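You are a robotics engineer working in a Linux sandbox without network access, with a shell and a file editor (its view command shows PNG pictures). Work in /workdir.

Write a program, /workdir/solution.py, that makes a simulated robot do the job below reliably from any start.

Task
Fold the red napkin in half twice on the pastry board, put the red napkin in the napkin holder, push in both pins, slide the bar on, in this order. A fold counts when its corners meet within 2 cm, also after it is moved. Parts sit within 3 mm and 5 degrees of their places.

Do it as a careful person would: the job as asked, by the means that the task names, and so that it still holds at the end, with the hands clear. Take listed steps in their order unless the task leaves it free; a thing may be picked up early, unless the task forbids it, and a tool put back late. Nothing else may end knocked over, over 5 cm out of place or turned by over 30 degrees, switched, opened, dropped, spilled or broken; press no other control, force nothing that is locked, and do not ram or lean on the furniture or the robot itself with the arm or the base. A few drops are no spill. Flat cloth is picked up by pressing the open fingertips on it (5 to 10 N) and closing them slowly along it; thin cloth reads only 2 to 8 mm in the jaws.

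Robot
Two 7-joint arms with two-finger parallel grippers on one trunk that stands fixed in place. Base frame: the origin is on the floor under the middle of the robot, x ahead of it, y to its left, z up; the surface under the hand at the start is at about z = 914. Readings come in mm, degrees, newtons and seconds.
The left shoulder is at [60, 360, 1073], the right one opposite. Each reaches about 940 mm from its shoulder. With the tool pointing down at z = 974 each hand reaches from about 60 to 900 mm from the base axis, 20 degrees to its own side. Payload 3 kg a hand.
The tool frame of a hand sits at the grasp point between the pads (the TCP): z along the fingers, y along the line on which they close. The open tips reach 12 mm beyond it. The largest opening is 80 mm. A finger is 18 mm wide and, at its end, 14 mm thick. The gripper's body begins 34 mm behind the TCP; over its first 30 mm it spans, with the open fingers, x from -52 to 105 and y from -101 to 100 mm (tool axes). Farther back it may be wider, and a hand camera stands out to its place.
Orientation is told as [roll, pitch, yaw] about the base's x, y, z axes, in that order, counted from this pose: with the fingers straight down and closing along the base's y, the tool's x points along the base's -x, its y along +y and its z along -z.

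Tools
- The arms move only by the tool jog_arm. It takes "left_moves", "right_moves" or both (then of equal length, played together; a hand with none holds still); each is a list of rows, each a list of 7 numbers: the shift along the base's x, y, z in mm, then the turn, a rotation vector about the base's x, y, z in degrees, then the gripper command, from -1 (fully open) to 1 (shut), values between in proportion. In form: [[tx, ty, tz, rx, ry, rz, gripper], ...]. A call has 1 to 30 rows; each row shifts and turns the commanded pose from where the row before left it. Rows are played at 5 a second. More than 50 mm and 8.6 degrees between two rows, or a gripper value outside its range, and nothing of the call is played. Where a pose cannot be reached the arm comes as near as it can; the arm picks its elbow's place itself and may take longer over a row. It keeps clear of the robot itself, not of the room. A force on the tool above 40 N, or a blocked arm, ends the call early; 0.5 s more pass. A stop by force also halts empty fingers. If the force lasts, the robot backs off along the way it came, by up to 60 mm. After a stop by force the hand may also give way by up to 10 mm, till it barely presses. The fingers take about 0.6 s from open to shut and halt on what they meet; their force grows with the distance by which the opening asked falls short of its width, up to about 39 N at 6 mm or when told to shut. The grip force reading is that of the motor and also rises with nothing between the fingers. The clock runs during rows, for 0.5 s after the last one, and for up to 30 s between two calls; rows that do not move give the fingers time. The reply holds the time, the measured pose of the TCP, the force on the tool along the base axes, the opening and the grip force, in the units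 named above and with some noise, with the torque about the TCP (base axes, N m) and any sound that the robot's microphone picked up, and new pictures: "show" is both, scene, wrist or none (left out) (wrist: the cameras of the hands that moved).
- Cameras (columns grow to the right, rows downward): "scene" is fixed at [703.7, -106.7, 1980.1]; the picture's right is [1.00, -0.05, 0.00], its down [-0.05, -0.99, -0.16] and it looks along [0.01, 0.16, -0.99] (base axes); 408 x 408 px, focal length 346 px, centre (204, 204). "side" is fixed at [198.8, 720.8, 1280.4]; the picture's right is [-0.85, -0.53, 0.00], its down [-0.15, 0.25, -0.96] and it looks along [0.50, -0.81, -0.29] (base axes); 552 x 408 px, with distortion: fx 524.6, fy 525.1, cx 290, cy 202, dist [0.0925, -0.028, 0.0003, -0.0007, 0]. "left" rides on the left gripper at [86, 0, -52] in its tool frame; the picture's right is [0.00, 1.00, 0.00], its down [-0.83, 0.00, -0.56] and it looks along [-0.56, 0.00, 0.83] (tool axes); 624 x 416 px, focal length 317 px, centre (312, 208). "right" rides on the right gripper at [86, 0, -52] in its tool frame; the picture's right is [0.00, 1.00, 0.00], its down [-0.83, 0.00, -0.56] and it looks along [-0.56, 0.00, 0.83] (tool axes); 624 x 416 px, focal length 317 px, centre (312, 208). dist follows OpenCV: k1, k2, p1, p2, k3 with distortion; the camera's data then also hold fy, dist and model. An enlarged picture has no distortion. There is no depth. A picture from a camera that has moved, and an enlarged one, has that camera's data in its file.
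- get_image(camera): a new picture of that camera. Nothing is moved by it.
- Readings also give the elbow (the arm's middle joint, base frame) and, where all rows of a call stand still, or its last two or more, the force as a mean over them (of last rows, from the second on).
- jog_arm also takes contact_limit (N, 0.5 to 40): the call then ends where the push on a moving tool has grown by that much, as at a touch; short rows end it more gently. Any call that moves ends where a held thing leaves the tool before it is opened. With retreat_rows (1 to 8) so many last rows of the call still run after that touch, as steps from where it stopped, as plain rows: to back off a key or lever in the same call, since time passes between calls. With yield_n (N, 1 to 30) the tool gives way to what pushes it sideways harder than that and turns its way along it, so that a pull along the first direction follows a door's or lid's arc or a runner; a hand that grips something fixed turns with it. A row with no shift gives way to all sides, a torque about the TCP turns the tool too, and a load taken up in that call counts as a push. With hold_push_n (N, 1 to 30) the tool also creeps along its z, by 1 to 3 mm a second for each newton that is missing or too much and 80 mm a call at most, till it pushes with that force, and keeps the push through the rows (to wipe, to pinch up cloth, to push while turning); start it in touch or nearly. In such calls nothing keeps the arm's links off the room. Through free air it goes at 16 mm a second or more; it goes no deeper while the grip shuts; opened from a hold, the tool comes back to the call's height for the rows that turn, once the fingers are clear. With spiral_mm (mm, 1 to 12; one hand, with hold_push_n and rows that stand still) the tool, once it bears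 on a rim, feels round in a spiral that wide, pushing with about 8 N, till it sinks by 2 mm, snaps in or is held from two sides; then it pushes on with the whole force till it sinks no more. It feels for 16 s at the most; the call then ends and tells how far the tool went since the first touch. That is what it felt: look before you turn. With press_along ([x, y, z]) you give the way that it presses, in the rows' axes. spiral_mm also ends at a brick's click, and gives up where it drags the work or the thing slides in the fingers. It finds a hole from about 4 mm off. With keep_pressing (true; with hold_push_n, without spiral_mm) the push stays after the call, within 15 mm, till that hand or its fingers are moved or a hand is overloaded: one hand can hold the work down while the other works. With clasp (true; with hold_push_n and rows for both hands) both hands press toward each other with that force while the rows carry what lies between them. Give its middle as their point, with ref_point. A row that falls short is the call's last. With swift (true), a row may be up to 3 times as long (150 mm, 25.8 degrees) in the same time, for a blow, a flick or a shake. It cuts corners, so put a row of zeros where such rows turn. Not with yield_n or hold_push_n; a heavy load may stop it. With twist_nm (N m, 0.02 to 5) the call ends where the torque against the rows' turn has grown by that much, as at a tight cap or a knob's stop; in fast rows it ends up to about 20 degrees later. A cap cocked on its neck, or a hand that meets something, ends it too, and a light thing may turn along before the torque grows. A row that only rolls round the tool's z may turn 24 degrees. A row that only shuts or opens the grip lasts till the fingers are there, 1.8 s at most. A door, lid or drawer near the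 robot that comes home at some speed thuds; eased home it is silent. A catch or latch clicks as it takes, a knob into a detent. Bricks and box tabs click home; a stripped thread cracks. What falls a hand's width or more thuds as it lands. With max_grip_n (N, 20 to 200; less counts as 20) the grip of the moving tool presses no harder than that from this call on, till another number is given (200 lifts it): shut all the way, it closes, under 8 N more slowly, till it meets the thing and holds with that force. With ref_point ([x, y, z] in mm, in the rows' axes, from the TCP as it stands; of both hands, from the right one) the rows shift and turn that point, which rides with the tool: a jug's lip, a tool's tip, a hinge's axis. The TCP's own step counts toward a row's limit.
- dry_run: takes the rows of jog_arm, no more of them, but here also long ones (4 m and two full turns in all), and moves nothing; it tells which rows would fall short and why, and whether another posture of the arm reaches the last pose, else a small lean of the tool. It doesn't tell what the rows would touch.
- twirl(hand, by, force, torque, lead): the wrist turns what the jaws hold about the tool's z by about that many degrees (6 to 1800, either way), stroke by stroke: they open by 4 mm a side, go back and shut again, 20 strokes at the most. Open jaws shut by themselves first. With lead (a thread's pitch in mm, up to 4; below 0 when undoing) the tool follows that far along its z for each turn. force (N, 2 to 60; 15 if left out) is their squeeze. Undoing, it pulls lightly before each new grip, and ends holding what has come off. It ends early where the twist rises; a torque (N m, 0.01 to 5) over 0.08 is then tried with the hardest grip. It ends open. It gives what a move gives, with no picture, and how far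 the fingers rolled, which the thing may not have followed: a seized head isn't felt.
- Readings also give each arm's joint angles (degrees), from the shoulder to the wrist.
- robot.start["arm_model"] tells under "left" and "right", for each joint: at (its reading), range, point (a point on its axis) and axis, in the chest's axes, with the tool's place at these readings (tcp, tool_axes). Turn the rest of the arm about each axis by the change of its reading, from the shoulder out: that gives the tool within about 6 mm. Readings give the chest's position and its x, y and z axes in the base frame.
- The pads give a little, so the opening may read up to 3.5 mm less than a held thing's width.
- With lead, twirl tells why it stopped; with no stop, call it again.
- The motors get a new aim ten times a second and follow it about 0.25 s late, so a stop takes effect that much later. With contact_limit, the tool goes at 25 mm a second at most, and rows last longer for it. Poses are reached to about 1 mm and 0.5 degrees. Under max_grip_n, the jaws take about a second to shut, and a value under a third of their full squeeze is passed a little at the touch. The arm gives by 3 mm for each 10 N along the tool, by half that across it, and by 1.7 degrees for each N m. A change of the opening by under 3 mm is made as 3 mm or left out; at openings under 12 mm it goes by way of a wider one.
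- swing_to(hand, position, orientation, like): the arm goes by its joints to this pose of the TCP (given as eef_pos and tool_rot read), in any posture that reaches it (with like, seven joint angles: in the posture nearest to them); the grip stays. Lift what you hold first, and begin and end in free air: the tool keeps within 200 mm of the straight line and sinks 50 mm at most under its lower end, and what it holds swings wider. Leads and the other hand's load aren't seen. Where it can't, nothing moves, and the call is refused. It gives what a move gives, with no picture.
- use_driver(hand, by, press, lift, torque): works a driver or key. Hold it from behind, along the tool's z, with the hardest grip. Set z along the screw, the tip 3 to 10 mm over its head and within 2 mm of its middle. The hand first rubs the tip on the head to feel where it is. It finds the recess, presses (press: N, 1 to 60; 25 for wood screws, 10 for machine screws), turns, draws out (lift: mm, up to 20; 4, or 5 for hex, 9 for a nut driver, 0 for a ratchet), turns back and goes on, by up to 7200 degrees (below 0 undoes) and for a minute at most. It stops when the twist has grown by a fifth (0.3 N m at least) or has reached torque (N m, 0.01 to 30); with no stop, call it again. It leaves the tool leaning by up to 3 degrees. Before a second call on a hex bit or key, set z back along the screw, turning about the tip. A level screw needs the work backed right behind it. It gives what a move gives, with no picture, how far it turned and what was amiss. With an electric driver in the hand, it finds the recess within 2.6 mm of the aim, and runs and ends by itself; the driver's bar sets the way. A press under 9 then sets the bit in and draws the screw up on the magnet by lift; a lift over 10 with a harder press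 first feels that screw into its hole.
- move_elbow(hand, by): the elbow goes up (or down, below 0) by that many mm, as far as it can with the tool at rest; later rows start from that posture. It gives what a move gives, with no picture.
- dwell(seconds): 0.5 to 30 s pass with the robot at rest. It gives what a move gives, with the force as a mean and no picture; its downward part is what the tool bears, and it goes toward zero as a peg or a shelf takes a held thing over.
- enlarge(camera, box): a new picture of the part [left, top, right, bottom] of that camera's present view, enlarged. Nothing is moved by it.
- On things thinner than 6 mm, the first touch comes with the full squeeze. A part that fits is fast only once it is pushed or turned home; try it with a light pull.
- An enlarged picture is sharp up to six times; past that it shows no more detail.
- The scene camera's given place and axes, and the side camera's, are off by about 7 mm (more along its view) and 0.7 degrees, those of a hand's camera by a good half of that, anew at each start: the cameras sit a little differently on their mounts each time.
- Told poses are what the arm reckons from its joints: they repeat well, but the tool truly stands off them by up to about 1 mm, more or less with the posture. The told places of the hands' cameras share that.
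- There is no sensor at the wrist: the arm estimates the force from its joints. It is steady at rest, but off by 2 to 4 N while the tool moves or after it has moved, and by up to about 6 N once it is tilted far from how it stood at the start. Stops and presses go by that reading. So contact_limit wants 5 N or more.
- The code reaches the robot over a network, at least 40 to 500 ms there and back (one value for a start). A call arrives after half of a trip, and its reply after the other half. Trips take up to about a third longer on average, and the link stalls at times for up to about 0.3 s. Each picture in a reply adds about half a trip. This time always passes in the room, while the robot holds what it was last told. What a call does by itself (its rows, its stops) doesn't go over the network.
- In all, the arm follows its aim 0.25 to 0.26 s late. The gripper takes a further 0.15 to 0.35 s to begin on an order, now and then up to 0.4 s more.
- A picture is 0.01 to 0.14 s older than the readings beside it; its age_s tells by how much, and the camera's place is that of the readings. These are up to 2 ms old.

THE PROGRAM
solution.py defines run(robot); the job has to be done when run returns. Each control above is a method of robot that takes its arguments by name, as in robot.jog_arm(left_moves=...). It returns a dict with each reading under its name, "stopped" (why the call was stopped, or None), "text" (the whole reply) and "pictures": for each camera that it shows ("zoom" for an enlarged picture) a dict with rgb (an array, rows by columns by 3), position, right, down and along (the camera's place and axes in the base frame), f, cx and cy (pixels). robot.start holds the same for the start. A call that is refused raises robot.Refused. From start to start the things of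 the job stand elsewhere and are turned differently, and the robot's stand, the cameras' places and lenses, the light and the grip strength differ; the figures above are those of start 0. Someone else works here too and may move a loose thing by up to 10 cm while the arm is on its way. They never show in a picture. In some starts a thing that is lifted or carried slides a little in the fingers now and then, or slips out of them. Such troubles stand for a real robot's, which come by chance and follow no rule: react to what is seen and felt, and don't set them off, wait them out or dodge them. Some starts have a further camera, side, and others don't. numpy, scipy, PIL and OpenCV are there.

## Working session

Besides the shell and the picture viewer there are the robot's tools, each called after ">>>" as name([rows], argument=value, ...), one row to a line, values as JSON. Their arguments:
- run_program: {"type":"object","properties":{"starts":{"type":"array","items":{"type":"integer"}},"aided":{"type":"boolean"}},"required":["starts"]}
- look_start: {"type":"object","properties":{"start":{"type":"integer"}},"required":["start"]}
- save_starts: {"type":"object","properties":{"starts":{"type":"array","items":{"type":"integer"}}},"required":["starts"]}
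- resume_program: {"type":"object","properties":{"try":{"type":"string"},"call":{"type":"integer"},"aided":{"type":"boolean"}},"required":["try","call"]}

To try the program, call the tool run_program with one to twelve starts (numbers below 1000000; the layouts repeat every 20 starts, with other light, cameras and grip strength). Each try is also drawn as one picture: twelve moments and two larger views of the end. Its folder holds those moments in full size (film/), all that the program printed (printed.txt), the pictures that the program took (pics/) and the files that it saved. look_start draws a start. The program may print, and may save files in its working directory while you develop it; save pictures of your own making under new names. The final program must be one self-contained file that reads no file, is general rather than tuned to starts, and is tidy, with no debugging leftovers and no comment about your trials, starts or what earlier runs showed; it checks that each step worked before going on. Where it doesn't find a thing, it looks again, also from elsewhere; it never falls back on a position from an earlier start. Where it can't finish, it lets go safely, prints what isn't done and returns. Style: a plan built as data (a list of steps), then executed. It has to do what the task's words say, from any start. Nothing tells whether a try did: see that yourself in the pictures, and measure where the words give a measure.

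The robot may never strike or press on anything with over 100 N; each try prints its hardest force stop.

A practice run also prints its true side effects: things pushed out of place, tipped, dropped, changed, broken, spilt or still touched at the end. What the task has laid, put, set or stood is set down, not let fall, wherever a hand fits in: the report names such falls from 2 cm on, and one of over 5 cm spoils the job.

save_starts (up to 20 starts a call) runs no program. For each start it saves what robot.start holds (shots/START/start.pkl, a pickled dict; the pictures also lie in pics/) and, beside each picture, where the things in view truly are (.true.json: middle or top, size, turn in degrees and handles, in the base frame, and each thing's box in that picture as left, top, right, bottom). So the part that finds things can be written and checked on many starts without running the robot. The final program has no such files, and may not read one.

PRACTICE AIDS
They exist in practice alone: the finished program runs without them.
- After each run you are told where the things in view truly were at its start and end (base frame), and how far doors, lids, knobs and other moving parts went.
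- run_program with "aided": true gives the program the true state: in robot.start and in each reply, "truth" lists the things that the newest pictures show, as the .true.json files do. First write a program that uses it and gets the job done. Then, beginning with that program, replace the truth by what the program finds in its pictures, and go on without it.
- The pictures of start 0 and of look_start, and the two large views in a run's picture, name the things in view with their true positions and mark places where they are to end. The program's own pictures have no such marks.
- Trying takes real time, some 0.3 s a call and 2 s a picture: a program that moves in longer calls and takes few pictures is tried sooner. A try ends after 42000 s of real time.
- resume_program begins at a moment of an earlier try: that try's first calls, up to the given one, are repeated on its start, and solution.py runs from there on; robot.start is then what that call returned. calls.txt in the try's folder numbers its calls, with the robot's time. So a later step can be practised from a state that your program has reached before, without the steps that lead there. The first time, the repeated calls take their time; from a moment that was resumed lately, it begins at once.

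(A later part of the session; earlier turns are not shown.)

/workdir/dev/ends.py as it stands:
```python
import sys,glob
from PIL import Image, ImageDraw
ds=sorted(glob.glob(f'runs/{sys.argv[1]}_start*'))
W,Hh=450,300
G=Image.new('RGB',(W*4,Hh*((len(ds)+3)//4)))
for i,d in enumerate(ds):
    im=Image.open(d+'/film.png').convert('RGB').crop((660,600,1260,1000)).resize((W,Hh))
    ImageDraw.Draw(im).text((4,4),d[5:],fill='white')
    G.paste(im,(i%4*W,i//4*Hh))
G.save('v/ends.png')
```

View /workdir/v/ends.png

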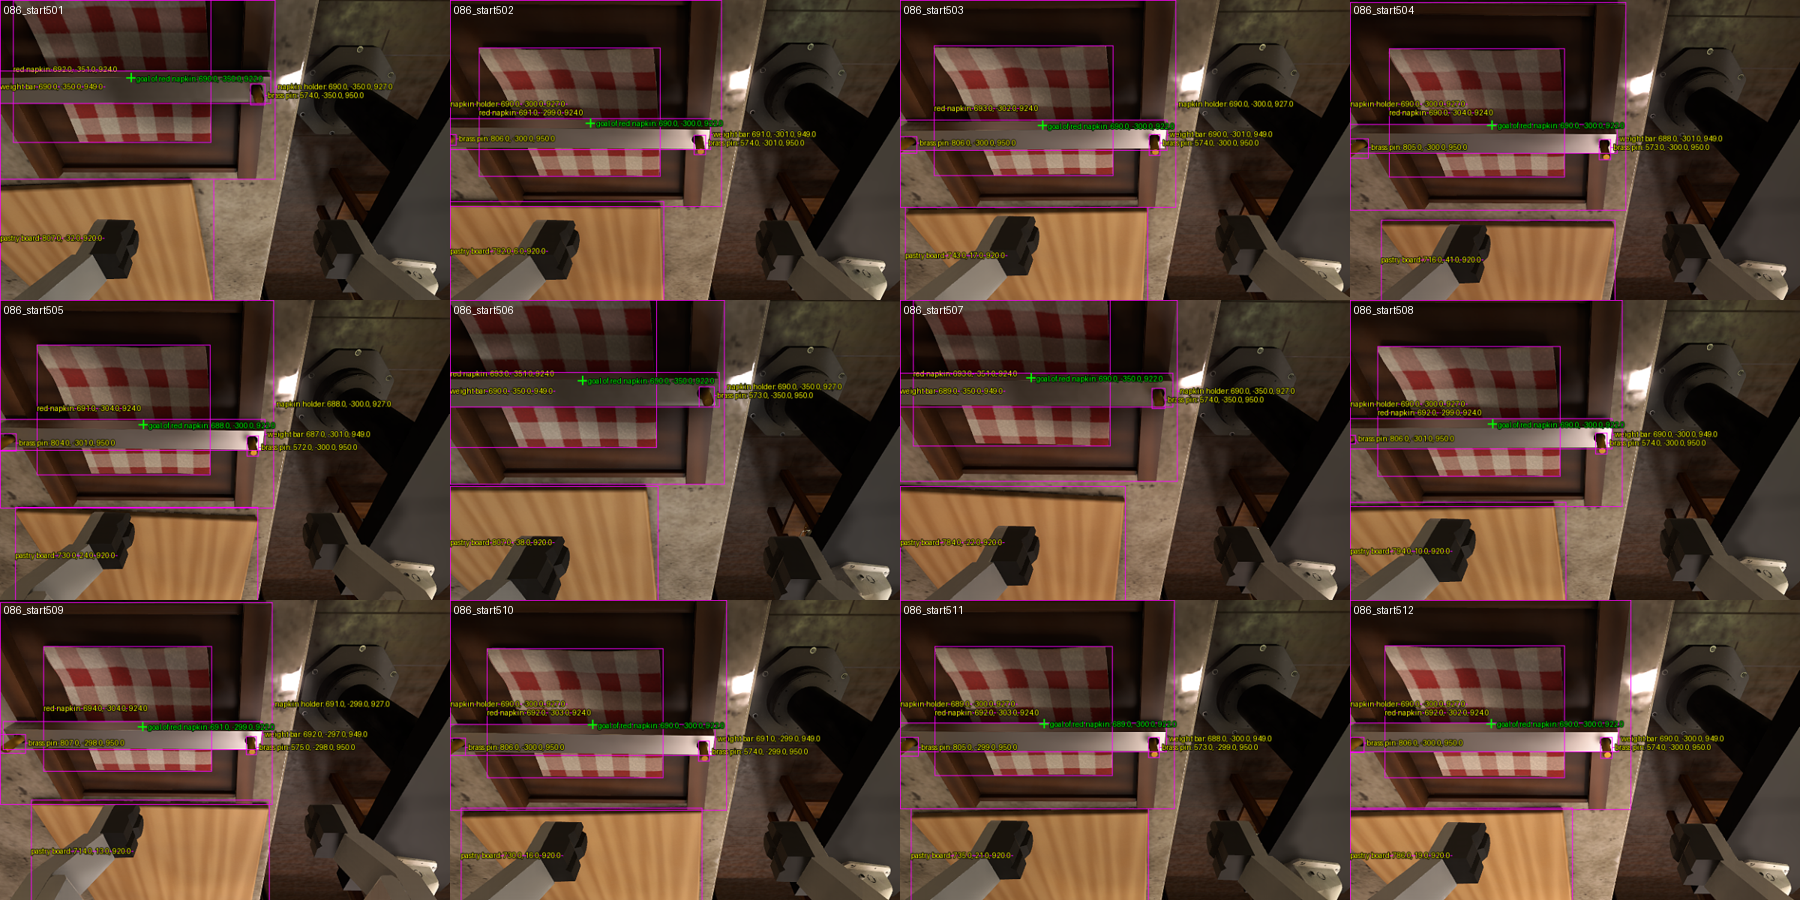

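>>> run_program(starts=[513,514,515,516,517,518,519,520,533,538,540,549])

```text
start 513: the program ran to its end; ended at 283 s after 186 calls; force stops 0; side effects: none; picture: runs/087_start513/film.png
truly, at the start (base frame, mm): red napkin middle [744.0, -12.0, 928.0], its own corners [[596.0, 133.0, 927.0], [593.0, -148.0, 927.0], [889.0, -161.0, 927.0], [894.0, 133.0, 927.0]], 99% lying open; pastry board top [763.0, -20.0, 926.0], turned -87.0 degrees; napkin holder top [690.0, -350.0, 922.0], turned 0.0 degrees; weight bar middle [701.0, 270.0, 923.0], turned 5.0 degrees; brass pin middle [646.0, 380.0, 946.0], turned -100.0 degrees; brass pin middle [696.0, 371.0, 946.0], turned -100.0 degrees; napkin holder middle [690.0, -350.0, 927.0], turned 0.0 degrees; bottle stopper middle [661.0, 204.0, 924.0], turned -174.0 degrees; pastry board middle [763.0, -20.0, 920.0], turned -87.0 degrees; pin block middle [671.0, 375.0, 924.0], turned -10.0 degrees
truly, at the end (base frame, mm): red napkin middle [692.0, -349.0, 924.0], its own corners [[763.0, -278.0, 925.0], [759.0, -279.0, 924.0], [763.0, -281.0, 923.0], [763.0, -277.0, 926.0]], 24% lying open; pastry board top [763.0, -20.0, 926.0], turned -87.0 degrees; napkin holder top [690.0, -350.0, 922.0], turned 0.0 degrees; weight bar middle [688.0, -352.0, 949.0], turned 0.0 degrees; brass pin middle [573.0, -351.0, 950.0], turned -105.0 degrees; brass pin middle [805.0, -351.0, 950.0], turned -105.0 degrees; pin block middle [671.0, 375.0, 924.0], turned -10.0 degrees; napkin holder middle [690.0, -350.0, 927.0], turned 0.0 degrees; bottle stopper middle [661.0, 204.0, 924.0], turned -174.0 degrees; cutlery drawer middle [736.0, -305.0, 786.0], slid to 0.0 (shut 0.0, open 380.0);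 wrap drawer middle [740.0, 477.0, 789.0], slid to 0.0 (shut 0.0, open 380.0); pastry board middle [763.0, -20.0, 920.0], turned -87.0 degrees; towel drawer middle [737.0, 122.0, 787.0], slid to 0.0 (shut 0.0, open 380.0); tea towel middle [960.0, 452.0, 917.0], its own corners [[793.0, 566.0, 915.0], [795.0, 561.0, 917.0], [802.0, 562.0, 918.0], [806.0, 562.0, 920.0]], 27% lying open
truly, parts that move: cutlery drawer slides from 0 (shut) to 380 (open) mm: 0 at the start, 0 to 0 on the way, 0 at the end; towel drawer slides from 0 (shut) to 380 (open) mm: 0 at the start, 0 to 0 on the way, 0 at the end; wrap drawer slides from 0 (shut) to 380 (open) mm: 0 at the start, 0 to 0 on the way, 0 at the end
Done.

start 514: the program ran to its end; ended at 444 s after 289 calls; force stops 0; side effects: none; picture: runs/087_start514/film.png
truly, at the start (base frame, mm): red napkin middle [747.0, -16.0, 926.0], its own corners [[592.0, 119.0, 915.0], [615.0, -165.0, 915.0], [903.0, -152.0, 927.0], [886.0, 140.0, 927.0]], 96% lying open; pastry board top [817.0, -31.0, 926.0], turned -89.0 degrees; napkin holder top [690.0, -350.0, 922.0], turned 0.0 degrees; weight bar middle [666.0, 273.0, 923.0], turned 1.0 degrees; brass pin middle [682.0, 367.0, 946.0], turned -108.0 degrees; brass pin middle [730.0, 351.0, 946.0], turned -108.0 degrees; napkin holder middle [690.0, -350.0, 927.0], turned 0.0 degrees; bottle stopper middle [661.0, 203.0, 924.0], turned -174.0 degrees; pastry board middle [817.0, -31.0, 920.0], turned -89.0 degrees; pin block middle [706.0, 359.0, 924.0], turned -18.0 degrees; cutlery drawer middle [736.0, -305.0, 786.0], slid to 0.0 (shut 0.0, open 380.0)
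truly, at the end (base frame, mm): red napkin middle [692.0, -350.0, 924.0], its own corners [[762.0, -278.0, 925.0], [759.0, -279.0, 924.0], [764.0, -282.0, 923.0], [762.0, -277.0, 926.0]], 24% lying open; pastry board top [817.0, -31.0, 926.0], turned -89.0 degrees; napkin holder top [690.0, -350.0, 922.0], turned 0.0 degrees; weight bar middle [688.0, -350.0, 949.0], turned 0.0 degrees; brass pin middle [574.0, -350.0, 950.0], turned -105.0 degrees; brass pin middle [806.0, -350.0, 950.0], turned -105.0 degrees; napkin holder middle [690.0, -350.0, 927.0], turned 0.0 degrees; pin block middle [705.0, 359.0, 924.0], turned -18.0 degrees; bottle stopper middle [661.0, 203.0, 924.0], turned -174.0 degrees; cutlery drawer middle [736.0, -305.0, 786.0], slid to 0.0 (shut 0.0, open 380.0); wrap drawer middle [740.0, 477.0, 789.0], slid to 0.0 (shut 0.0, open 380.0); towel drawer middle [737.0, 122.0, 787.0], slid to 0.0 (shut 0.0, open 380.0); pastry board middle [817.0, -31.0, 920.0], turned -89.0 degrees; tea towel middle [960.0, 451.0, 917.0], its own corners [[793.0, 565.0, 915.0], [795.0, 561.0, 917.0], [802.0, 562.0, 918.0], [807.0, 562.0, 920.0]], 27% lying open
truly, parts that move: cutlery drawer slides from 0 (shut) to 380 (open) mm: 0 at the start, 0 to 0 on the way, 0 at the end; towel drawer slides from 0 (shut) to 380 (open) mm: 0 at the start, 0 to 0 on the way, 0 at the end; wrap drawer slides from 0 (shut) to 380 (open) mm: 0 at the start, 0 to 0 on the way, 0 at the end
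put in the far pin: stopped in row 13 (left hand): the held thing left the tool; the commanded pose is now the measured one
put in the far pin: stopped in row 3 (right hand): the held thing left the tool; the commanded pose is now the measured one
slide the bar on: stopped in row 8 (right hand): the held thing left the tool; the commanded pose is now the measured one
slide the bar on: stopped in row 2 (right hand): the held thing left the tool; the commanded pose is now the measured one
Done.

start 515: the program ran to its end; ended at 285 s after 183 calls; force stops 0; side effects: none; picture: runs/087_start515/film.png
truly, at the start (base frame, mm): red napkin middle [731.0, 3.0, 928.0], its own corners [[590.0, 155.0, 927.0], [574.0, -126.0, 927.0], [869.0, -153.0, 927.0], [888.0, 140.0, 927.0]], 97% lying open; pastry board top [754.0, 20.0, 926.0], turned -90.0 degrees; napkin holder top [690.0, -300.0, 922.0], turned 0.0 degrees; weight bar middle [713.0, 332.0, 923.0], turned -2.0 degrees; brass pin middle [668.0, 390.0, 946.0], turned -91.0 degrees; brass pin middle [718.0, 389.0, 946.0], turned -91.0 degrees; bottle stopper middle [661.0, 253.0, 924.0], turned -174.0 degrees; napkin holder middle [690.0, -300.0, 927.0], turned 0.0 degrees; pin block middle [693.0, 390.0, 924.0], turned -1.0 degrees; pastry board middle [754.0, 20.0, 920.0], turned -90.0 degrees
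truly, at the end (base frame, mm): red napkin middle [691.0, -305.0, 924.0], its own corners [[761.0, -233.0, 925.0], [758.0, -234.0, 924.0], [763.0, -236.0, 923.0], [761.0, -232.0, 926.0]], 26% lying open; pastry board top [753.0, 14.0, 926.0], turned -90.0 degrees; napkin holder top [689.0, -301.0, 922.0], turned 0.0 degrees; weight bar middle [689.0, -301.0, 949.0], turned 0.0 degrees; brass pin middle [806.0, -300.0, 950.0], turned -94.0 degrees; brass pin middle [574.0, -301.0, 950.0], turned -93.0 degrees; napkin holder middle [689.0, -301.0, 927.0], turned 0.0 degrees; bottle stopper middle [661.0, 253.0, 924.0], turned -174.0 degrees; pin block middle [693.0, 390.0, 924.0], turned -1.0 degrees; cutlery drawer middle [736.0, -255.0, 786.0], slid to 0.0 (shut 0.0, open 380.0); towel drawer middle [737.0, 172.0, 787.0], slid to 0.0 (shut 0.0, open 380.0); pastry board middle [753.0, 14.0, 920.0], turned -90.0 degrees; tea towel middle [960.0, 501.0, 917.0], its own corners [[793.0, 615.0, 915.0], [795.0, 611.0, 917.0], [802.0, 612.0, 918.0], [807.0, 612.0, 920.0]], 27% lying open
truly, parts that move: cutlery drawer slides from 0 (shut) to 380 (open) mm: 0 at the start, 0 to 0 on the way, 0 at the end; towel drawer slides from 0 (shut) to 380 (open) mm: 0 at the start, 0 to 0 on the way, 0 at the end; wrap drawer slides from 0 (shut) to 380 (open) mm: 0 at the start, 0 to 0 on the way, 0 at the end
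Done.

start 516: the program ran to its end; ended at 373 s after 227 calls; force stops 0; side effects: none; picture: runs/087_start516/film.png
truly, at the start (base frame, mm): red napkin middle [745.0, 10.0, 927.0], its own corners [[586.0, 139.0, 915.0], [609.0, -141.0, 927.0], [905.0, -123.0, 927.0], [879.0, 169.0, 927.0]], 97% lying open; pastry board top [787.0, 7.0, 926.0], turned -89.0 degrees; napkin holder top [690.0, -300.0, 922.0], turned 0.0 degrees; weight bar middle [672.0, 322.0, 923.0], turned 6.0 degrees; brass pin middle [706.0, 423.0, 946.0], turned -108.0 degrees; brass pin middle [754.0, 407.0, 946.0], turned -108.0 degrees; napkin holder middle [690.0, -300.0, 927.0], turned 0.0 degrees; bottle stopper middle [661.0, 253.0, 924.0], turned -174.0 degrees; pastry board middle [787.0, 7.0, 920.0], turned -89.0 degrees; pin block middle [730.0, 415.0, 924.0], turned -18.0 degrees; cutlery drawer middle [736.0, -255.0, 786.0], slid to 0.0 (shut 0.0, open 380.0)
truly, at the end (base frame, mm): red napkin middle [690.0, -301.0, 924.0], its own corners [[760.0, -228.0, 925.0], [757.0, -230.0, 924.0], [762.0, -232.0, 923.0], [761.0, -228.0, 926.0]], 25% lying open; pastry board top [787.0, 7.0, 926.0], turned -89.0 degrees; napkin holder top [690.0, -300.0, 922.0], turned 0.0 degrees; weight bar middle [690.0, -299.0, 949.0], turned 0.0 degrees; brass pin middle [573.0, -300.0, 950.0], turned -105.0 degrees; brass pin middle [806.0, -300.0, 950.0], turned -105.0 degrees; napkin holder middle [690.0, -300.0, 927.0], turned 0.0 degrees; bottle stopper middle [661.0, 253.0, 924.0], turned -174.0 degrees; pin block middle [729.0, 415.0, 924.0], turned -18.0 degrees; cutlery drawer middle [736.0, -255.0, 786.0], slid to 0.0 (shut 0.0, open 380.0); towel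 drawer middle [737.0, 172.0, 787.0], slid to 0.0 (shut 0.0, open 380.0); wrap drawer middle [740.0, 527.0, 789.0], slid to 0.0 (shut 0.0, open 380.0); pastry board middle [787.0, 7.0, 920.0], turned -89.0 degrees; tea towel middle [960.0, 501.0, 917.0], its own corners [[793.0, 615.0, 915.0], [795.0, 611.0, 917.0], [802.0, 612.0, 918.0], [807.0, 612.0, 920.0]], 27% lying open
truly, parts that move: cutlery drawer slides from 0 (shut) to 380 (open) mm: 0 at the start, 0 to 0 on the way, 0 at the end; towel drawer slides from 0 (shut) to 380 (open) mm: 0 at the start, 0 to 0 on the way, 0 at the end; wrap drawer slides from 0 (shut) to 380 (open) mm: 0 at the start, 0 to 0 on the way, 0 at the end
slide the bar on: the bar is not in view
Done.

start 517: the program ran to its end; ended at 343 s after 225 calls; force stops 0; side effects: none; picture: runs/087_start517/film.png
truly, at the start (base frame, mm): red napkin middle [758.0, 42.0, 927.0], its own corners [[606.0, 182.0, 927.0], [612.0, -99.0, 927.0], [908.0, -103.0, 927.0], [904.0, 191.0, 927.0]], 98% lying open; pastry board top [742.0, 14.0, 926.0], turned -91.0 degrees; napkin holder top [690.0, -300.0, 922.0], turned 0.0 degrees; weight bar middle [728.0, 302.0, 923.0], turned 1.0 degrees; brass pin middle [608.0, 382.0, 946.0], turned -66.0 degrees; brass pin middle [654.0, 402.0, 946.0], turned -66.0 degrees; napkin holder middle [690.0, -300.0, 927.0], turned 0.0 degrees; bottle stopper middle [661.0, 253.0, 924.0], turned -174.0 degrees; pin block middle [631.0, 392.0, 924.0], turned 24.0 degrees; pastry board middle [742.0, 14.0, 920.0], turned -91.0 degrees
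truly, at the end (base frame, mm): red napkin middle [693.0, -304.0, 924.0], its own corners [[763.0, -232.0, 925.0], [760.0, -233.0, 924.0], [767.0, -239.0, 923.0], [764.0, -232.0, 926.0]], 26% lying open; pastry board top [743.0, 14.0, 926.0], turned -91.0 degrees; napkin holder top [690.0, -300.0, 922.0], turned 0.0 degrees; weight bar middle [690.0, -299.0, 949.0], turned 0.0 degrees; brass pin middle [806.0, -300.0, 950.0], turned -75.0 degrees; brass pin middle [573.0, -299.0, 950.0], turned -75.0 degrees; pin block middle [632.0, 392.0, 924.0], turned 25.0 degrees; napkin holder middle [690.0, -300.0, 927.0], turned 0.0 degrees; bottle stopper middle [661.0, 253.0, 924.0], turned -174.0 degrees; cutlery drawer middle [736.0, -255.0, 786.0], slid to 0.0 (shut 0.0, open 380.0); towel drawer middle [737.0, 172.0, 787.0], slid to 0.0 (shut 0.0, open 380.0); wrap drawer middle [740.0, 527.0, 789.0], slid to 0.0 (shut 0.0, open 380.0); pastry board middle [743.0, 14.0, 920.0], turned -91.0 degrees; tea towel middle [960.0, 501.0, 917.0], its own corners [[793.0, 615.0, 915.0], [795.0, 611.0, 917.0], [802.0, 612.0, 918.0], [807.0, 612.0, 920.0]], 27% lying open
truly, parts that move: cutlery drawer slides from 0 (shut) to 380 (open) mm: 0 at the start, 0 to 0 on the way, 0 at the end; towel drawer slides from 0 (shut) to 380 (open) mm: 0 at the start, 0 to 0 on the way, 0 at the end; wrap drawer slides from 0 (shut) to 380 (open) mm: 0 at the start, 0 to 0 on the way, 0 at the end
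slide the bar on: the bar has been moved
Done.

start 518: the program ran to its end; ended at 354 s after 228 calls; force stops 0; side effects: none; picture: runs/087_start518/film.png
truly, at the start (base frame, mm): red napkin middle [742.0, 34.0, 928.0], its own corners [[587.0, 171.0, 927.0], [599.0, -110.0, 927.0], [895.0, -107.0, 927.0], [885.0, 186.0, 927.0]], 98% lying open; pastry board top [775.0, 18.0, 926.0], turned -87.0 degrees; napkin holder top [690.0, -300.0, 922.0], turned 0.0 degrees; weight bar middle [697.0, 303.0, 923.0], turned -2.0 degrees; brass pin middle [636.0, 379.0, 946.0], turned -85.0 degrees; brass pin middle [686.0, 383.0, 946.0], turned -85.0 degrees; pin block middle [661.0, 381.0, 924.0], turned 5.0 degrees; bottle stopper middle [661.0, 253.0, 924.0], turned -174.0 degrees; napkin holder middle [690.0, -300.0, 927.0], turned 0.0 degrees
truly, at the end (base frame, mm): red napkin middle [693.0, -302.0, 924.0], its own corners [[764.0, -230.0, 925.0], [760.0, -233.0, 924.0], [765.0, -235.0, 923.0], [764.0, -230.0, 926.0]], 26% lying open; pastry board top [775.0, 18.0, 926.0], turned -87.0 degrees; napkin holder top [690.0, -300.0, 922.0], turned 0.0 degrees; weight bar middle [689.0, -301.0, 949.0], turned 0.0 degrees; brass pin middle [806.0, -300.0, 950.0], turned -77.0 degrees; brass pin middle [574.0, -300.0, 950.0], turned -80.0 degrees; pin block middle [661.0, 381.0, 924.0], turned 5.0 degrees; napkin holder middle [690.0, -300.0, 927.0], turned 0.0 degrees; bottle stopper middle [661.0, 253.0, 924.0], turned -174.0 degrees; cutlery drawer middle [736.0, -255.0, 786.0], slid to 0.0 (shut 0.0, open 380.0); towel drawer middle [737.0, 172.0, 787.0], slid to 0.0 (shut 0.0, open 380.0); pastry board middle [775.0, 18.0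, 920.0], turned -87.0 degrees; tea towel middle [960.0, 501.0, 917.0], its own corners [[793.0, 615.0, 915.0], [795.0, 611.0, 917.0], [802.0, 612.0, 918.0], [807.0, 612.0, 920.0]], 27% lying open
truly, parts that move: cutlery drawer slides from 0 (shut) to 380 (open) mm: 0 at the start, 0 to 0 on the way, 0 at the end; towel drawer slides from 0 (shut) to 380 (open) mm: 0 at the start, 0 to 0 on the way, 0 at the end; wrap drawer slides from 0 (shut) to 380 (open) mm: 0 at the start, 0 to 0 on the way, 0 at the end
slide the bar on: stopped in row 4 (right hand): the held thing left the tool; the commanded pose is now the measured one
Done.

start 519: the program ran to its end; ended at 288 s after 195 calls; force stops 0; side effects: none; picture: runs/087_start519/film.png
truly, at the start (base frame, mm): red napkin middle [737.0, 0.0, 928.0], its own corners [[582.0, 137.0, 927.0], [593.0, -143.0, 927.0], [890.0, -142.0, 927.0], [880.0, 152.0, 927.0]], 98% lying open; pastry board top [768.0, 18.0, 926.0], turned -88.0 degrees; napkin holder top [690.0, -300.0, 922.0], turned 0.0 degrees; weight bar middle [676.0, 331.0, 923.0], turned -1.0 degrees; brass pin middle [695.0, 401.0, 946.0], turned -91.0 degrees; brass pin middle [745.0, 399.0, 946.0], turned -91.0 degrees; bottle stopper middle [661.0, 253.0, 924.0], turned -174.0 degrees; pin block middle [720.0, 400.0, 924.0], turned -1.0 degrees; napkin holder middle [690.0, -300.0, 927.0], turned 0.0 degrees; pastry board middle [768.0, 18.0, 920.0], turned -88.0 degrees
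truly, at the end (base frame, mm): red napkin middle [692.0, -300.0, 924.0], its own corners [[761.0, -227.0, 925.0], [757.0, -228.0, 924.0], [764.0, -231.0, 923.0], [762.0, -227.0, 926.0]], 25% lying open; pastry board top [768.0, 18.0, 926.0], turned -88.0 degrees; napkin holder top [690.0, -300.0, 922.0], turned 0.0 degrees; weight bar middle [688.0, -301.0, 949.0], turned 0.0 degrees; brass pin middle [805.0, -301.0, 950.0], turned -102.0 degrees; brass pin middle [573.0, -300.0, 950.0], turned -95.0 degrees; napkin holder middle [690.0, -300.0, 927.0], turned 0.0 degrees; bottle stopper middle [661.0, 253.0, 924.0], turned -174.0 degrees; pin block middle [721.0, 400.0, 924.0], turned -1.0 degrees; cutlery drawer middle [736.0, -255.0, 786.0], slid to 0.0 (shut 0.0, open 380.0); towel drawer middle [737.0, 172.0, 787.0], slid to 0.0 (shut 0.0, open 380.0); wrap drawer middle [740.0, 527.0, 789.0], slid to 0.0 (shut 0.0, open 380.0); pastry board middle [768.0, 18.0, 920.0], turned -88.0 degrees; tea towel middle [960.0, 501.0, 917.0], its own corners [[793.0, 615.0, 915.0], [795.0, 611.0, 917.0], [802.0, 612.0, 918.0], [807.0, 612.0, 920.0]], 27% lying open
truly, parts that move: cutlery drawer slides from 0 (shut) to 380 (open) mm: 0 at the start, 0 to 0 on the way, 0 at the end; towel drawer slides from 0 (shut) to 380 (open) mm: 0 at the start, 0 to 0 on the way, 0 at the end; wrap drawer slides from 0 (shut) to 380 (open) mm: 0 at the start, 0 to 0 on the way, 0 at the end
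Done.

start 520: the program ran to its end; ended at 348 s after 186 calls; force stops 0; side effects: none; picture: runs/087_start520/film.png
truly, at the start (base frame, mm): red napkin middle [755.0, 17.0, 927.0], its own corners [[606.0, 157.0, 915.0], [612.0, -124.0, 915.0], [905.0, -128.0, 927.0], [900.0, 166.0, 927.0]], 97% lying open; pastry board top [809.0, 14.0, 926.0], turned -89.0 degrees; napkin holder top [690.0, -300.0, 922.0], turned 0.0 degrees; weight bar middle [666.0, 314.0, 923.0], turned -3.0 degrees; brass pin middle [647.0, 370.0, 946.0], turned -92.0 degrees; brass pin middle [697.0, 368.0, 946.0], turned -92.0 degrees; bottle stopper middle [661.0, 253.0, 924.0], turned -174.0 degrees; pin block middle [672.0, 369.0, 924.0], turned -2.0 degrees; napkin holder middle [690.0, -300.0, 927.0], turned 0.0 degrees; pastry board middle [809.0, 14.0, 920.0], turned -89.0 degrees; cutlery drawer middle [736.0, -255.0, 786.0], slid to 0.0 (shut 0.0, open 380.0); towel drawer middle [737.0, 172.0, 787.0], slid to 0.0 (shut 0.0, open 380.0)
truly, at the end (base frame, mm): red napkin middle [691.0, -301.0, 924.0], its own corners [[760.0, -227.0, 925.0], [757.0, -229.0, 924.0], [762.0, -233.0, 923.0], [761.0, -228.0, 926.0]], 25% lying open; pastry board top [809.0, 14.0, 926.0], turned -89.0 degrees; napkin holder top [689.0, -300.0, 922.0], turned 0.0 degrees; weight bar middle [689.0, -301.0, 949.0], turned 0.0 degrees; brass pin middle [573.0, -300.0, 950.0], turned -93.0 degrees; brass pin middle [805.0, -300.0, 950.0], turned -95.0 degrees; pin block middle [671.0, 369.0, 924.0], turned -2.0 degrees; napkin holder middle [689.0, -300.0, 927.0], turned 0.0 degrees; bottle stopper middle [661.0, 253.0, 924.0], turned -174.0 degrees; cutlery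 drawer middle [736.0, -255.0, 786.0], slid to 0.0 (shut 0.0, open 380.0); towel drawer middle [737.0, 172.0, 787.0], slid to 0.0 (shut 0.0, open 380.0); wrap drawer middle [740.0, 527.0, 789.0], slid to 0.0 (shut 0.0, open 380.0); pastry board middle [809.0, 14.0, 920.0], turned -89.0 degrees; tea towel middle [960.0, 501.0, 917.0], its own corners [[793.0, 615.0, 915.0], [795.0, 611.0, 917.0], [802.0, 612.0, 918.0], [807.0, 612.0, 920.0]], 27% lying open
truly, parts that move: cutlery drawer slides from 0 (shut) to 380 (open) mm: 0 at the start, 0 to 0 on the way, 0 at the end; towel drawer slides from 0 (shut) to 380 (open) mm: 0 at the start, 0 to 0 on the way, 0 at the end; wrap drawer slides from 0 (shut) to 380 (open) mm: 0 at the start, 0 to 0 on the way, 0 at the end
Done.

start 533: the program ran to its end; ended at 297 s after 208 calls; force stops 1, the hardest at 45 N; side effects: none; picture: runs/087_start533/film.png
truly, at the start (base frame, mm): red napkin middle [744.0, -12.0, 928.0], its own corners [[596.0, 133.0, 927.0], [593.0, -148.0, 927.0], [889.0, -161.0, 927.0], [894.0, 133.0, 927.0]], 99% lying open; pastry board top [763.0, -20.0, 926.0], turned -87.0 degrees; napkin holder top [690.0, -350.0, 922.0], turned 0.0 degrees; weight bar middle [701.0, 270.0, 923.0], turned 5.0 degrees; brass pin middle [646.0, 380.0, 946.0], turned -100.0 degrees; brass pin middle [696.0, 371.0, 946.0], turned -100.0 degrees; napkin holder middle [690.0, -350.0, 927.0], turned 0.0 degrees; bottle stopper middle [661.0, 204.0, 924.0], turned -174.0 degrees; pin block middle [671.0, 375.0, 924.0], turned -10.0 degrees; pastry board middle [763.0, -20.0, 920.0], turned -87.0 degrees; cutlery drawer middle [736.0, -305.0, 786.0], slid to 0.0 (shut 0.0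, open 380.0)
truly, at the end (base frame, mm): red napkin middle [691.0, -353.0, 924.0], its own corners [[761.0, -281.0, 925.0], [759.0, -283.0, 924.0], [764.0, -285.0, 923.0], [761.0, -280.0, 926.0]], 26% lying open; pastry board top [776.0, -20.0, 926.0], turned -87.0 degrees; napkin holder top [689.0, -350.0, 922.0], turned 0.0 degrees; weight bar middle [687.0, -350.0, 949.0], turned 1.0 degrees; brass pin middle [572.0, -351.0, 950.0], turned -105.0 degrees; brass pin middle [804.0, -350.0, 950.0], turned -106.0 degrees; pin block middle [667.0, 376.0, 924.0], turned -10.0 degrees; napkin holder middle [689.0, -350.0, 927.0], turned 0.0 degrees; bottle stopper middle [661.0, 204.0, 924.0], turned -174.0 degrees; cutlery drawer middle [736.0, -305.0, 786.0], slid to 0.0 (shut 0.0, open 380.0); wrap drawer middle [740.0, 477.0, 789.0], slid to 0.0 (shut 0.0, open 380.0); towel drawer middle [737.0, 122.0, 787.0], slid to 0.0 (shut 0.0, open 380.0); pastry board middle [776.0, -20.0, 920.0], turned -87.0 degrees; tea towel middle [960.0, 452.0, 917.0], its own corners [[793.0, 566.0, 915.0], [795.0, 561.0, 917.0], [802.0, 562.0, 918.0], [806.0, 562.0, 920.0]], 27% lying open
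truly, parts that move: cutlery drawer slides from 0 (shut) to 380 (open) mm: 0 at the start, 0 to 0 on the way, 0 at the end; towel drawer slides from 0 (shut) to 380 (open) mm: 0 at the start, 0 to 0 on the way, 0 at the end; wrap drawer slides from 0 (shut) to 380 (open) mm: 0 at the start, 0 to 0 on the way, 0 at the end
put in the far pin: stopped in row 3 (right hand): the held thing left the tool; the commanded pose is now the measured one
Done.

start 538: the program ran to its end; ended at 317 s after 189 calls; force stops 0; side effects: none; picture: runs/087_start538/film.png
truly, at the start (base frame, mm): red napkin middle [742.0, 34.0, 928.0], its own corners [[587.0, 171.0, 927.0], [599.0, -110.0, 927.0], [895.0, -107.0, 927.0], [885.0, 186.0, 927.0]], 98% lying open; pastry board top [775.0, 18.0, 926.0], turned -87.0 degrees; napkin holder top [690.0, -300.0, 922.0], turned 0.0 degrees; weight bar middle [697.0, 303.0, 923.0], turned -2.0 degrees; brass pin middle [636.0, 379.0, 946.0], turned -85.0 degrees; brass pin middle [686.0, 383.0, 946.0], turned -85.0 degrees; bottle stopper middle [661.0, 253.0, 924.0], turned -174.0 degrees; pin block middle [661.0, 381.0, 924.0], turned 5.0 degrees; napkin holder middle [690.0, -300.0, 927.0], turned 0.0 degrees; pastry board middle [775.0, 18.0, 920.0], turned -87.0 degrees; towel drawer middle [737.0, 172.0, 787.0], slid to 0.0 (shut 0.0, open 380.0)
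truly, at the end (base frame, mm): red napkin middle [691.0, -301.0, 924.0], its own corners [[761.0, -229.0, 925.0], [758.0, -230.0, 924.0], [763.0, -233.0, 923.0], [761.0, -228.0, 926.0]], 25% lying open; pastry board top [775.0, 18.0, 926.0], turned -87.0 degrees; napkin holder top [690.0, -300.0, 922.0], turned 0.0 degrees; weight bar middle [692.0, -300.0, 949.0], turned 0.0 degrees; brass pin middle [807.0, -300.0, 950.0], turned -75.0 degrees; brass pin middle [575.0, -301.0, 950.0], turned -78.0 degrees; pin block middle [663.0, 381.0, 924.0], turned 5.0 degrees; napkin holder middle [690.0, -300.0, 927.0], turned 0.0 degrees; bottle stopper middle [661.0, 253.0, 924.0], turned -174.0 degrees; cutlery drawer middle [736.0, -255.0, 786.0], slid to 0.0 (shut 0.0, open 380.0); towel drawer middle [737.0, 172.0, 787.0], slid to 0.0 (shut 0.0, open 380.0); wrap drawer middle [740.0, 527.0, 789.0], slid to 0.0 (shut 0.0, open 380.0); pastry board middle [775.0, 18.0, 920.0], turned -87.0 degrees; tea towel middle [960.0, 501.0, 917.0], its own corners [[793.0, 615.0, 915.0], [795.0, 611.0, 917.0], [802.0, 612.0, 918.0], [807.0, 612.0, 920.0]], 27% lying open
truly, parts that move: towel drawer slides from 0 (shut) to 380 (open) mm: 0 at the start, 0 to 0 on the way, 0 at the end; cutlery drawer slides from 0 (shut) to 380 (open) mm: 0 at the start, 0 to 0 on the way, 0 at the end; wrap drawer slides from 0 (shut) to 380 (open) mm: 0 at the start, 0 to 0 on the way, 0 at the end
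Done.

start 540: the program ran to its end; ended at 288 s after 192 calls; force stops 0; side effects: none; picture: runs/087_start540/film.png
truly, at the start (base frame, mm): red napkin middle [755.0, 17.0, 927.0], its own corners [[606.0, 157.0, 915.0], [612.0, -124.0, 915.0], [905.0, -128.0, 927.0], [900.0, 166.0, 927.0]], 97% lying open; pastry board top [809.0, 14.0, 926.0], turned -89.0 degrees; napkin holder top [690.0, -300.0, 922.0], turned 0.0 degrees; weight bar middle [666.0, 314.0, 923.0], turned -3.0 degrees; brass pin middle [647.0, 370.0, 946.0], turned -92.0 degrees; brass pin middle [697.0, 368.0, 946.0], turned -92.0 degrees; napkin holder middle [690.0, -300.0, 927.0], turned 0.0 degrees; bottle stopper middle [661.0, 253.0, 924.0], turned -174.0 degrees; pastry board middle [809.0, 14.0, 920.0], turned -89.0 degrees; pin block middle [672.0, 369.0, 924.0], turned -2.0 degrees; cutlery drawer middle [736.0, -255.0, 786.0], slid to 0.0 (shut 0.0, open 380.0)
truly, at the end (base frame, mm): red napkin middle [692.0, -303.0, 924.0], its own corners [[762.0, -231.0, 925.0], [759.0, -232.0, 924.0], [764.0, -235.0, 923.0], [762.0, -230.0, 926.0]], 26% lying open; pastry board top [809.0, 14.0, 926.0], turned -89.0 degrees; napkin holder top [690.0, -300.0, 922.0], turned 0.0 degrees; weight bar middle [691.0, -300.0, 949.0], turned 0.0 degrees; brass pin middle [574.0, -301.0, 950.0], turned -98.0 degrees; brass pin middle [806.0, -300.0, 950.0], turned -96.0 degrees; pin block middle [673.0, 369.0, 924.0], turned -2.0 degrees; napkin holder middle [690.0, -300.0, 927.0], turned 0.0 degrees; bottle stopper middle [661.0, 253.0, 924.0], turned -174.0 degrees; cutlery drawer middle [736.0, -255.0, 786.0], slid to 0.0 (shut 0.0, open 380.0); towel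 drawer middle [737.0, 172.0, 787.0], slid to 0.0 (shut 0.0, open 380.0); wrap drawer middle [740.0, 527.0, 789.0], slid to 0.0 (shut 0.0, open 380.0); pastry board middle [809.0, 14.0, 920.0], turned -89.0 degrees; tea towel middle [960.0, 501.0, 917.0], its own corners [[793.0, 615.0, 915.0], [795.0, 611.0, 917.0], [802.0, 612.0, 918.0], [807.0, 612.0, 920.0]], 27% lying open
truly, parts that move: cutlery drawer slides from 0 (shut) to 380 (open) mm: 0 at the start, 0 to 0 on the way, 0 at the end; towel drawer slides from 0 (shut) to 380 (open) mm: 0 at the start, 0 to 0 on the way, 0 at the end; wrap drawer slides from 0 (shut) to 380 (open) mm: 0 at the start, 0 to 0 on the way, 0 at the end
Done.

start 549: the program ran to its end; ended at 412 s after 236 calls; force stops 0; side effects: none; picture: runs/087_start549/film.png
truly, at the start (base frame, mm): red napkin middle [746.0, 9.0, 928.0], its own corners [[603.0, 159.0, 927.0], [591.0, -122.0, 927.0], [887.0, -144.0, 927.0], [901.0, 149.0, 926.0]], 98% lying open; pastry board top [714.0, 13.0, 926.0], turned -91.0 degrees; napkin holder top [690.0, -300.0, 922.0], turned 0.0 degrees; weight bar middle [822.0, 307.0, 923.0], turned 4.0 degrees; brass pin middle [677.0, 406.0, 946.0], turned -117.0 degrees; brass pin middle [722.0, 383.0, 946.0], turned -117.0 degrees; napkin holder middle [690.0, -300.0, 927.0], turned 0.0 degrees; bottle stopper middle [661.0, 253.0, 924.0], turned -174.0 degrees; pastry board middle [714.0, 13.0, 920.0], turned -91.0 degrees; pin block middle [699.0, 394.0, 924.0], turned -27.0 degrees
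truly, at the end (base frame, mm): red napkin middle [692.0, -304.0, 924.0], its own corners [[762.0, -232.0, 925.0], [759.0, -233.0, 924.0], [764.0, -236.0, 923.0], [763.0, -232.0, 926.0]], 26% lying open; pastry board top [714.0, 12.0, 926.0], turned -91.0 degrees; napkin holder top [689.0, -300.0, 922.0], turned 0.0 degrees; weight bar middle [688.0, -299.0, 949.0], turned 0.0 degrees; brass pin middle [572.0, -301.0, 950.0], turned -132.0 degrees; brass pin middle [804.0, -300.0, 950.0], turned -111.0 degrees; napkin holder middle [689.0, -300.0, 927.0], turned 0.0 degrees; bottle stopper middle [661.0, 253.0, 924.0], turned -174.0 degrees; pin block middle [696.0, 395.0, 924.0], turned -27.0 degrees; cutlery drawer middle [736.0, -255.0, 786.0], slid to 0.0 (shut 0.0, open 380.0); towel drawer middle [737.0, 172.0, 787.0], slid to 0.0 (shut 0.0, open 380.0); pastry board middle [714.0, 12.0, 920.0], turned -91.0 degrees; wrap drawer middle [740.0, 527.0, 789.0], slid to 0.0 (shut 0.0, open 380.0); tea towel middle [960.0, 501.0, 917.0], its own corners [[793.0, 615.0, 915.0], [795.0, 611.0, 917.0], [802.0, 612.0, 918.0], [807.0, 612.0, 920.0]], 27% lying open
truly, parts that move: cutlery drawer slides from 0 (shut) to 380 (open) mm: 0 at the start, 0 to 0 on the way, 0 at the end; towel drawer slides from 0 (shut) to 380 (open) mm: 0 at the start, 0 to 0 on the way, 0 at the end; wrap drawer slides from 0 (shut) to 380 (open) mm: 0 at the start, 0 to 0 on the way, 0 at the end
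slide the bar on: stopped in row 6 (left hand): the held thing left the tool; the commanded pose is now the measured one
slide the bar on: the part is not in the right hand
Done.
```

```bash
cd /workdir && python3 dev/ends.py 087 && cp solution.py solution_087.py && cmp solution.py runs/087_start513/solution.py && echo same; grep -n -i "stop" runs/087_start533/calls.txt | head; grep -nE "open\(|\.save|imwrite|truth|pickle|import " solution.py; sed -n 1,140p solution.py
```

```text
same
8:import itertools
9:import math
10:from contextlib import suppress
11:from functools import partial
12:from typing import Callable, NamedTuple, Optional
14:import cv2
15:import numpy as np
16:from numpy.lib.stride_tricks import sliding_window_view
17:from scipy.optimize import least_squares, minimize
18:from scipy.spatial.transform import Rotation
"""Fold the napkin twice, lay it in its holder, push in the pins, slide the bar on.

Everything is found with the two hand cameras, which are first calibrated on the counter.
Neither arm reaches both the parts and the holder, so the left hand sets each part down on
the cleared board and the right hand takes it from there.
Units are mm, degrees and newtons, in the base frame.
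"""
import itertools
import math
from contextlib import suppress
from functools import partial
from typing import Callable, NamedTuple, Optional

import cv2
import numpy as np
from numpy.lib.stride_tricks import sliding_window_view
from scipy.optimize import least_squares, minimize
from scipy.spatial.transform import Rotation

LEFT, RIGHT = HANDS = ("left", "right")
SIDE = {LEFT: 1, RIGHT: -1}
OTHER = {LEFT: RIGHT, RIGHT: LEFT}
X, Y, Z = np.eye(3)

# The robot.
DOWN = np.diag([-1.0, 1.0, -1.0])
SHOULDER = {h: np.array([60.0, 360.0 * SIDE[h], 1073.0]) for h in HANDS}
FLANGE, WRIST_OFFSET, WRIST_REACH = 207, 88, 703
UPRIGHT_REACH = 778     # from the shoulder to an upright hand just over the counter, level
TIP = 12                # from the TCP to the fingertips
FINGER = (18, 14)       # width and thickness of a fingertip
STIFFNESS = 2.3         # N for each mm that a hand is told to go into a surface
EMPTY_GAP = 0.9         # shut jaws that read less hold nothing

# The things.
COUNTER = 914
NAPKIN = 296
BOARD_SIZE, BOARD_TOP = 350, COUNTER + 12
HOLDER_FLOOR, HOLDER_TOP, HOLDER_INSIDE = COUNTER + 8, COUNTER + 26, 210
BLOCK_TOP, BLOCK_DEPTH = COUNTER + 20, 16
PIN_LENGTH, PIN_RADIUS, PIN_SPACING, SOCKET_DEPTH = 56, 4, 232, 18
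BAR_LENGTH, BAR_WIDTH, BAR_HEIGHT = 254, 22, 18
PIN_SHOWING = {BOARD_TOP: PIN_LENGTH, BLOCK_TOP: PIN_LENGTH - BLOCK_DEPTH,
               HOLDER_TOP: PIN_LENGTH - SOCKET_DEPTH}


class Failed(Exception):
    """A step did not work."""


class Lost(Failed):
    """A thing is nowhere to be seen, so that there is no use in trying again."""


# ---------------------------------------------------------------- geometry

def vec(*values):
    return np.array(values, float)


def norm(v):
    return float(np.linalg.norm(v))


def unit(v):
    return v / norm(v)


def at(p, z):
    return vec(p[0], p[1], z)


def heading(v):
    return math.degrees(math.atan2(v[1], v[0]))


def toward(angle):
    return vec(math.cos(math.radians(angle)), math.sin(math.radians(angle)), 0)


def wrap(angle, period):
    return (angle + period / 2) % period - period / 2


def turn(rotvec):
    return Rotation.from_rotvec(rotvec, degrees=True).as_matrix()


def turn_between(a, b):
    return Rotation.from_matrix(b @ a.T).as_rotvec(degrees=True)


def tool(yaw, lean=0.0, azimuth=None):
    """Axes of a hand that points down, yawed, with its fingers then leant toward an azimuth."""
    azimuth = yaw if azimuth is None else azimuth
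    return turn(lean * toward(azimuth - 90)) @ turn(yaw * Z) @ DOWN


def in_reach(hand, p, axes):
    z = axes[:, 2]
    d = p - FLANGE * z - SHOULDER[hand]
    return math.hypot(d @ z, norm(d - (d @ z) * z) - WRIST_OFFSET) < WRIST_REACH


def least_lean(hand, *stops):
    """The smallest lean with which a hand reaches every (point, yaw, azimuth)."""
    for lean in range(41):
        if all(in_reach(hand, p, tool(yaw, lean, azimuth)) for p, yaw, azimuth in stops):
            return lean
    raise Failed(f"the {hand} hand does not reach that far")


def tip_drop(axes, gap):
    """How far the lowest corner of the fingertips lies below the TCP."""
    return float(np.abs(axes[2]) @ [FINGER[0] / 2, gap / 2 + FINGER[1], TIP])


class Rect(NamedTuple):
    """A level rectangle: u runs along its length and w across it, to the left of u."""
    centre: np.ndarray
    yaw: float
    length: float = 0.0
    width: float = 0.0

    @property
    def u(self):
        return toward(self.yaw)

    @property
    def w(self):
        return toward(self.yaw + 90)

    def point(self, along, across=0.0, up=0.0):
        return self.centre + self.u * along + self.w * across + Z * up

    def corner(self, end, side):
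        return self.point(end * self.length / 2, side * self.width / 2)

    def corners(self):
        return np.array([self.corner(end, side) for end in (-1, 1) for side in (-1, 1)])
```

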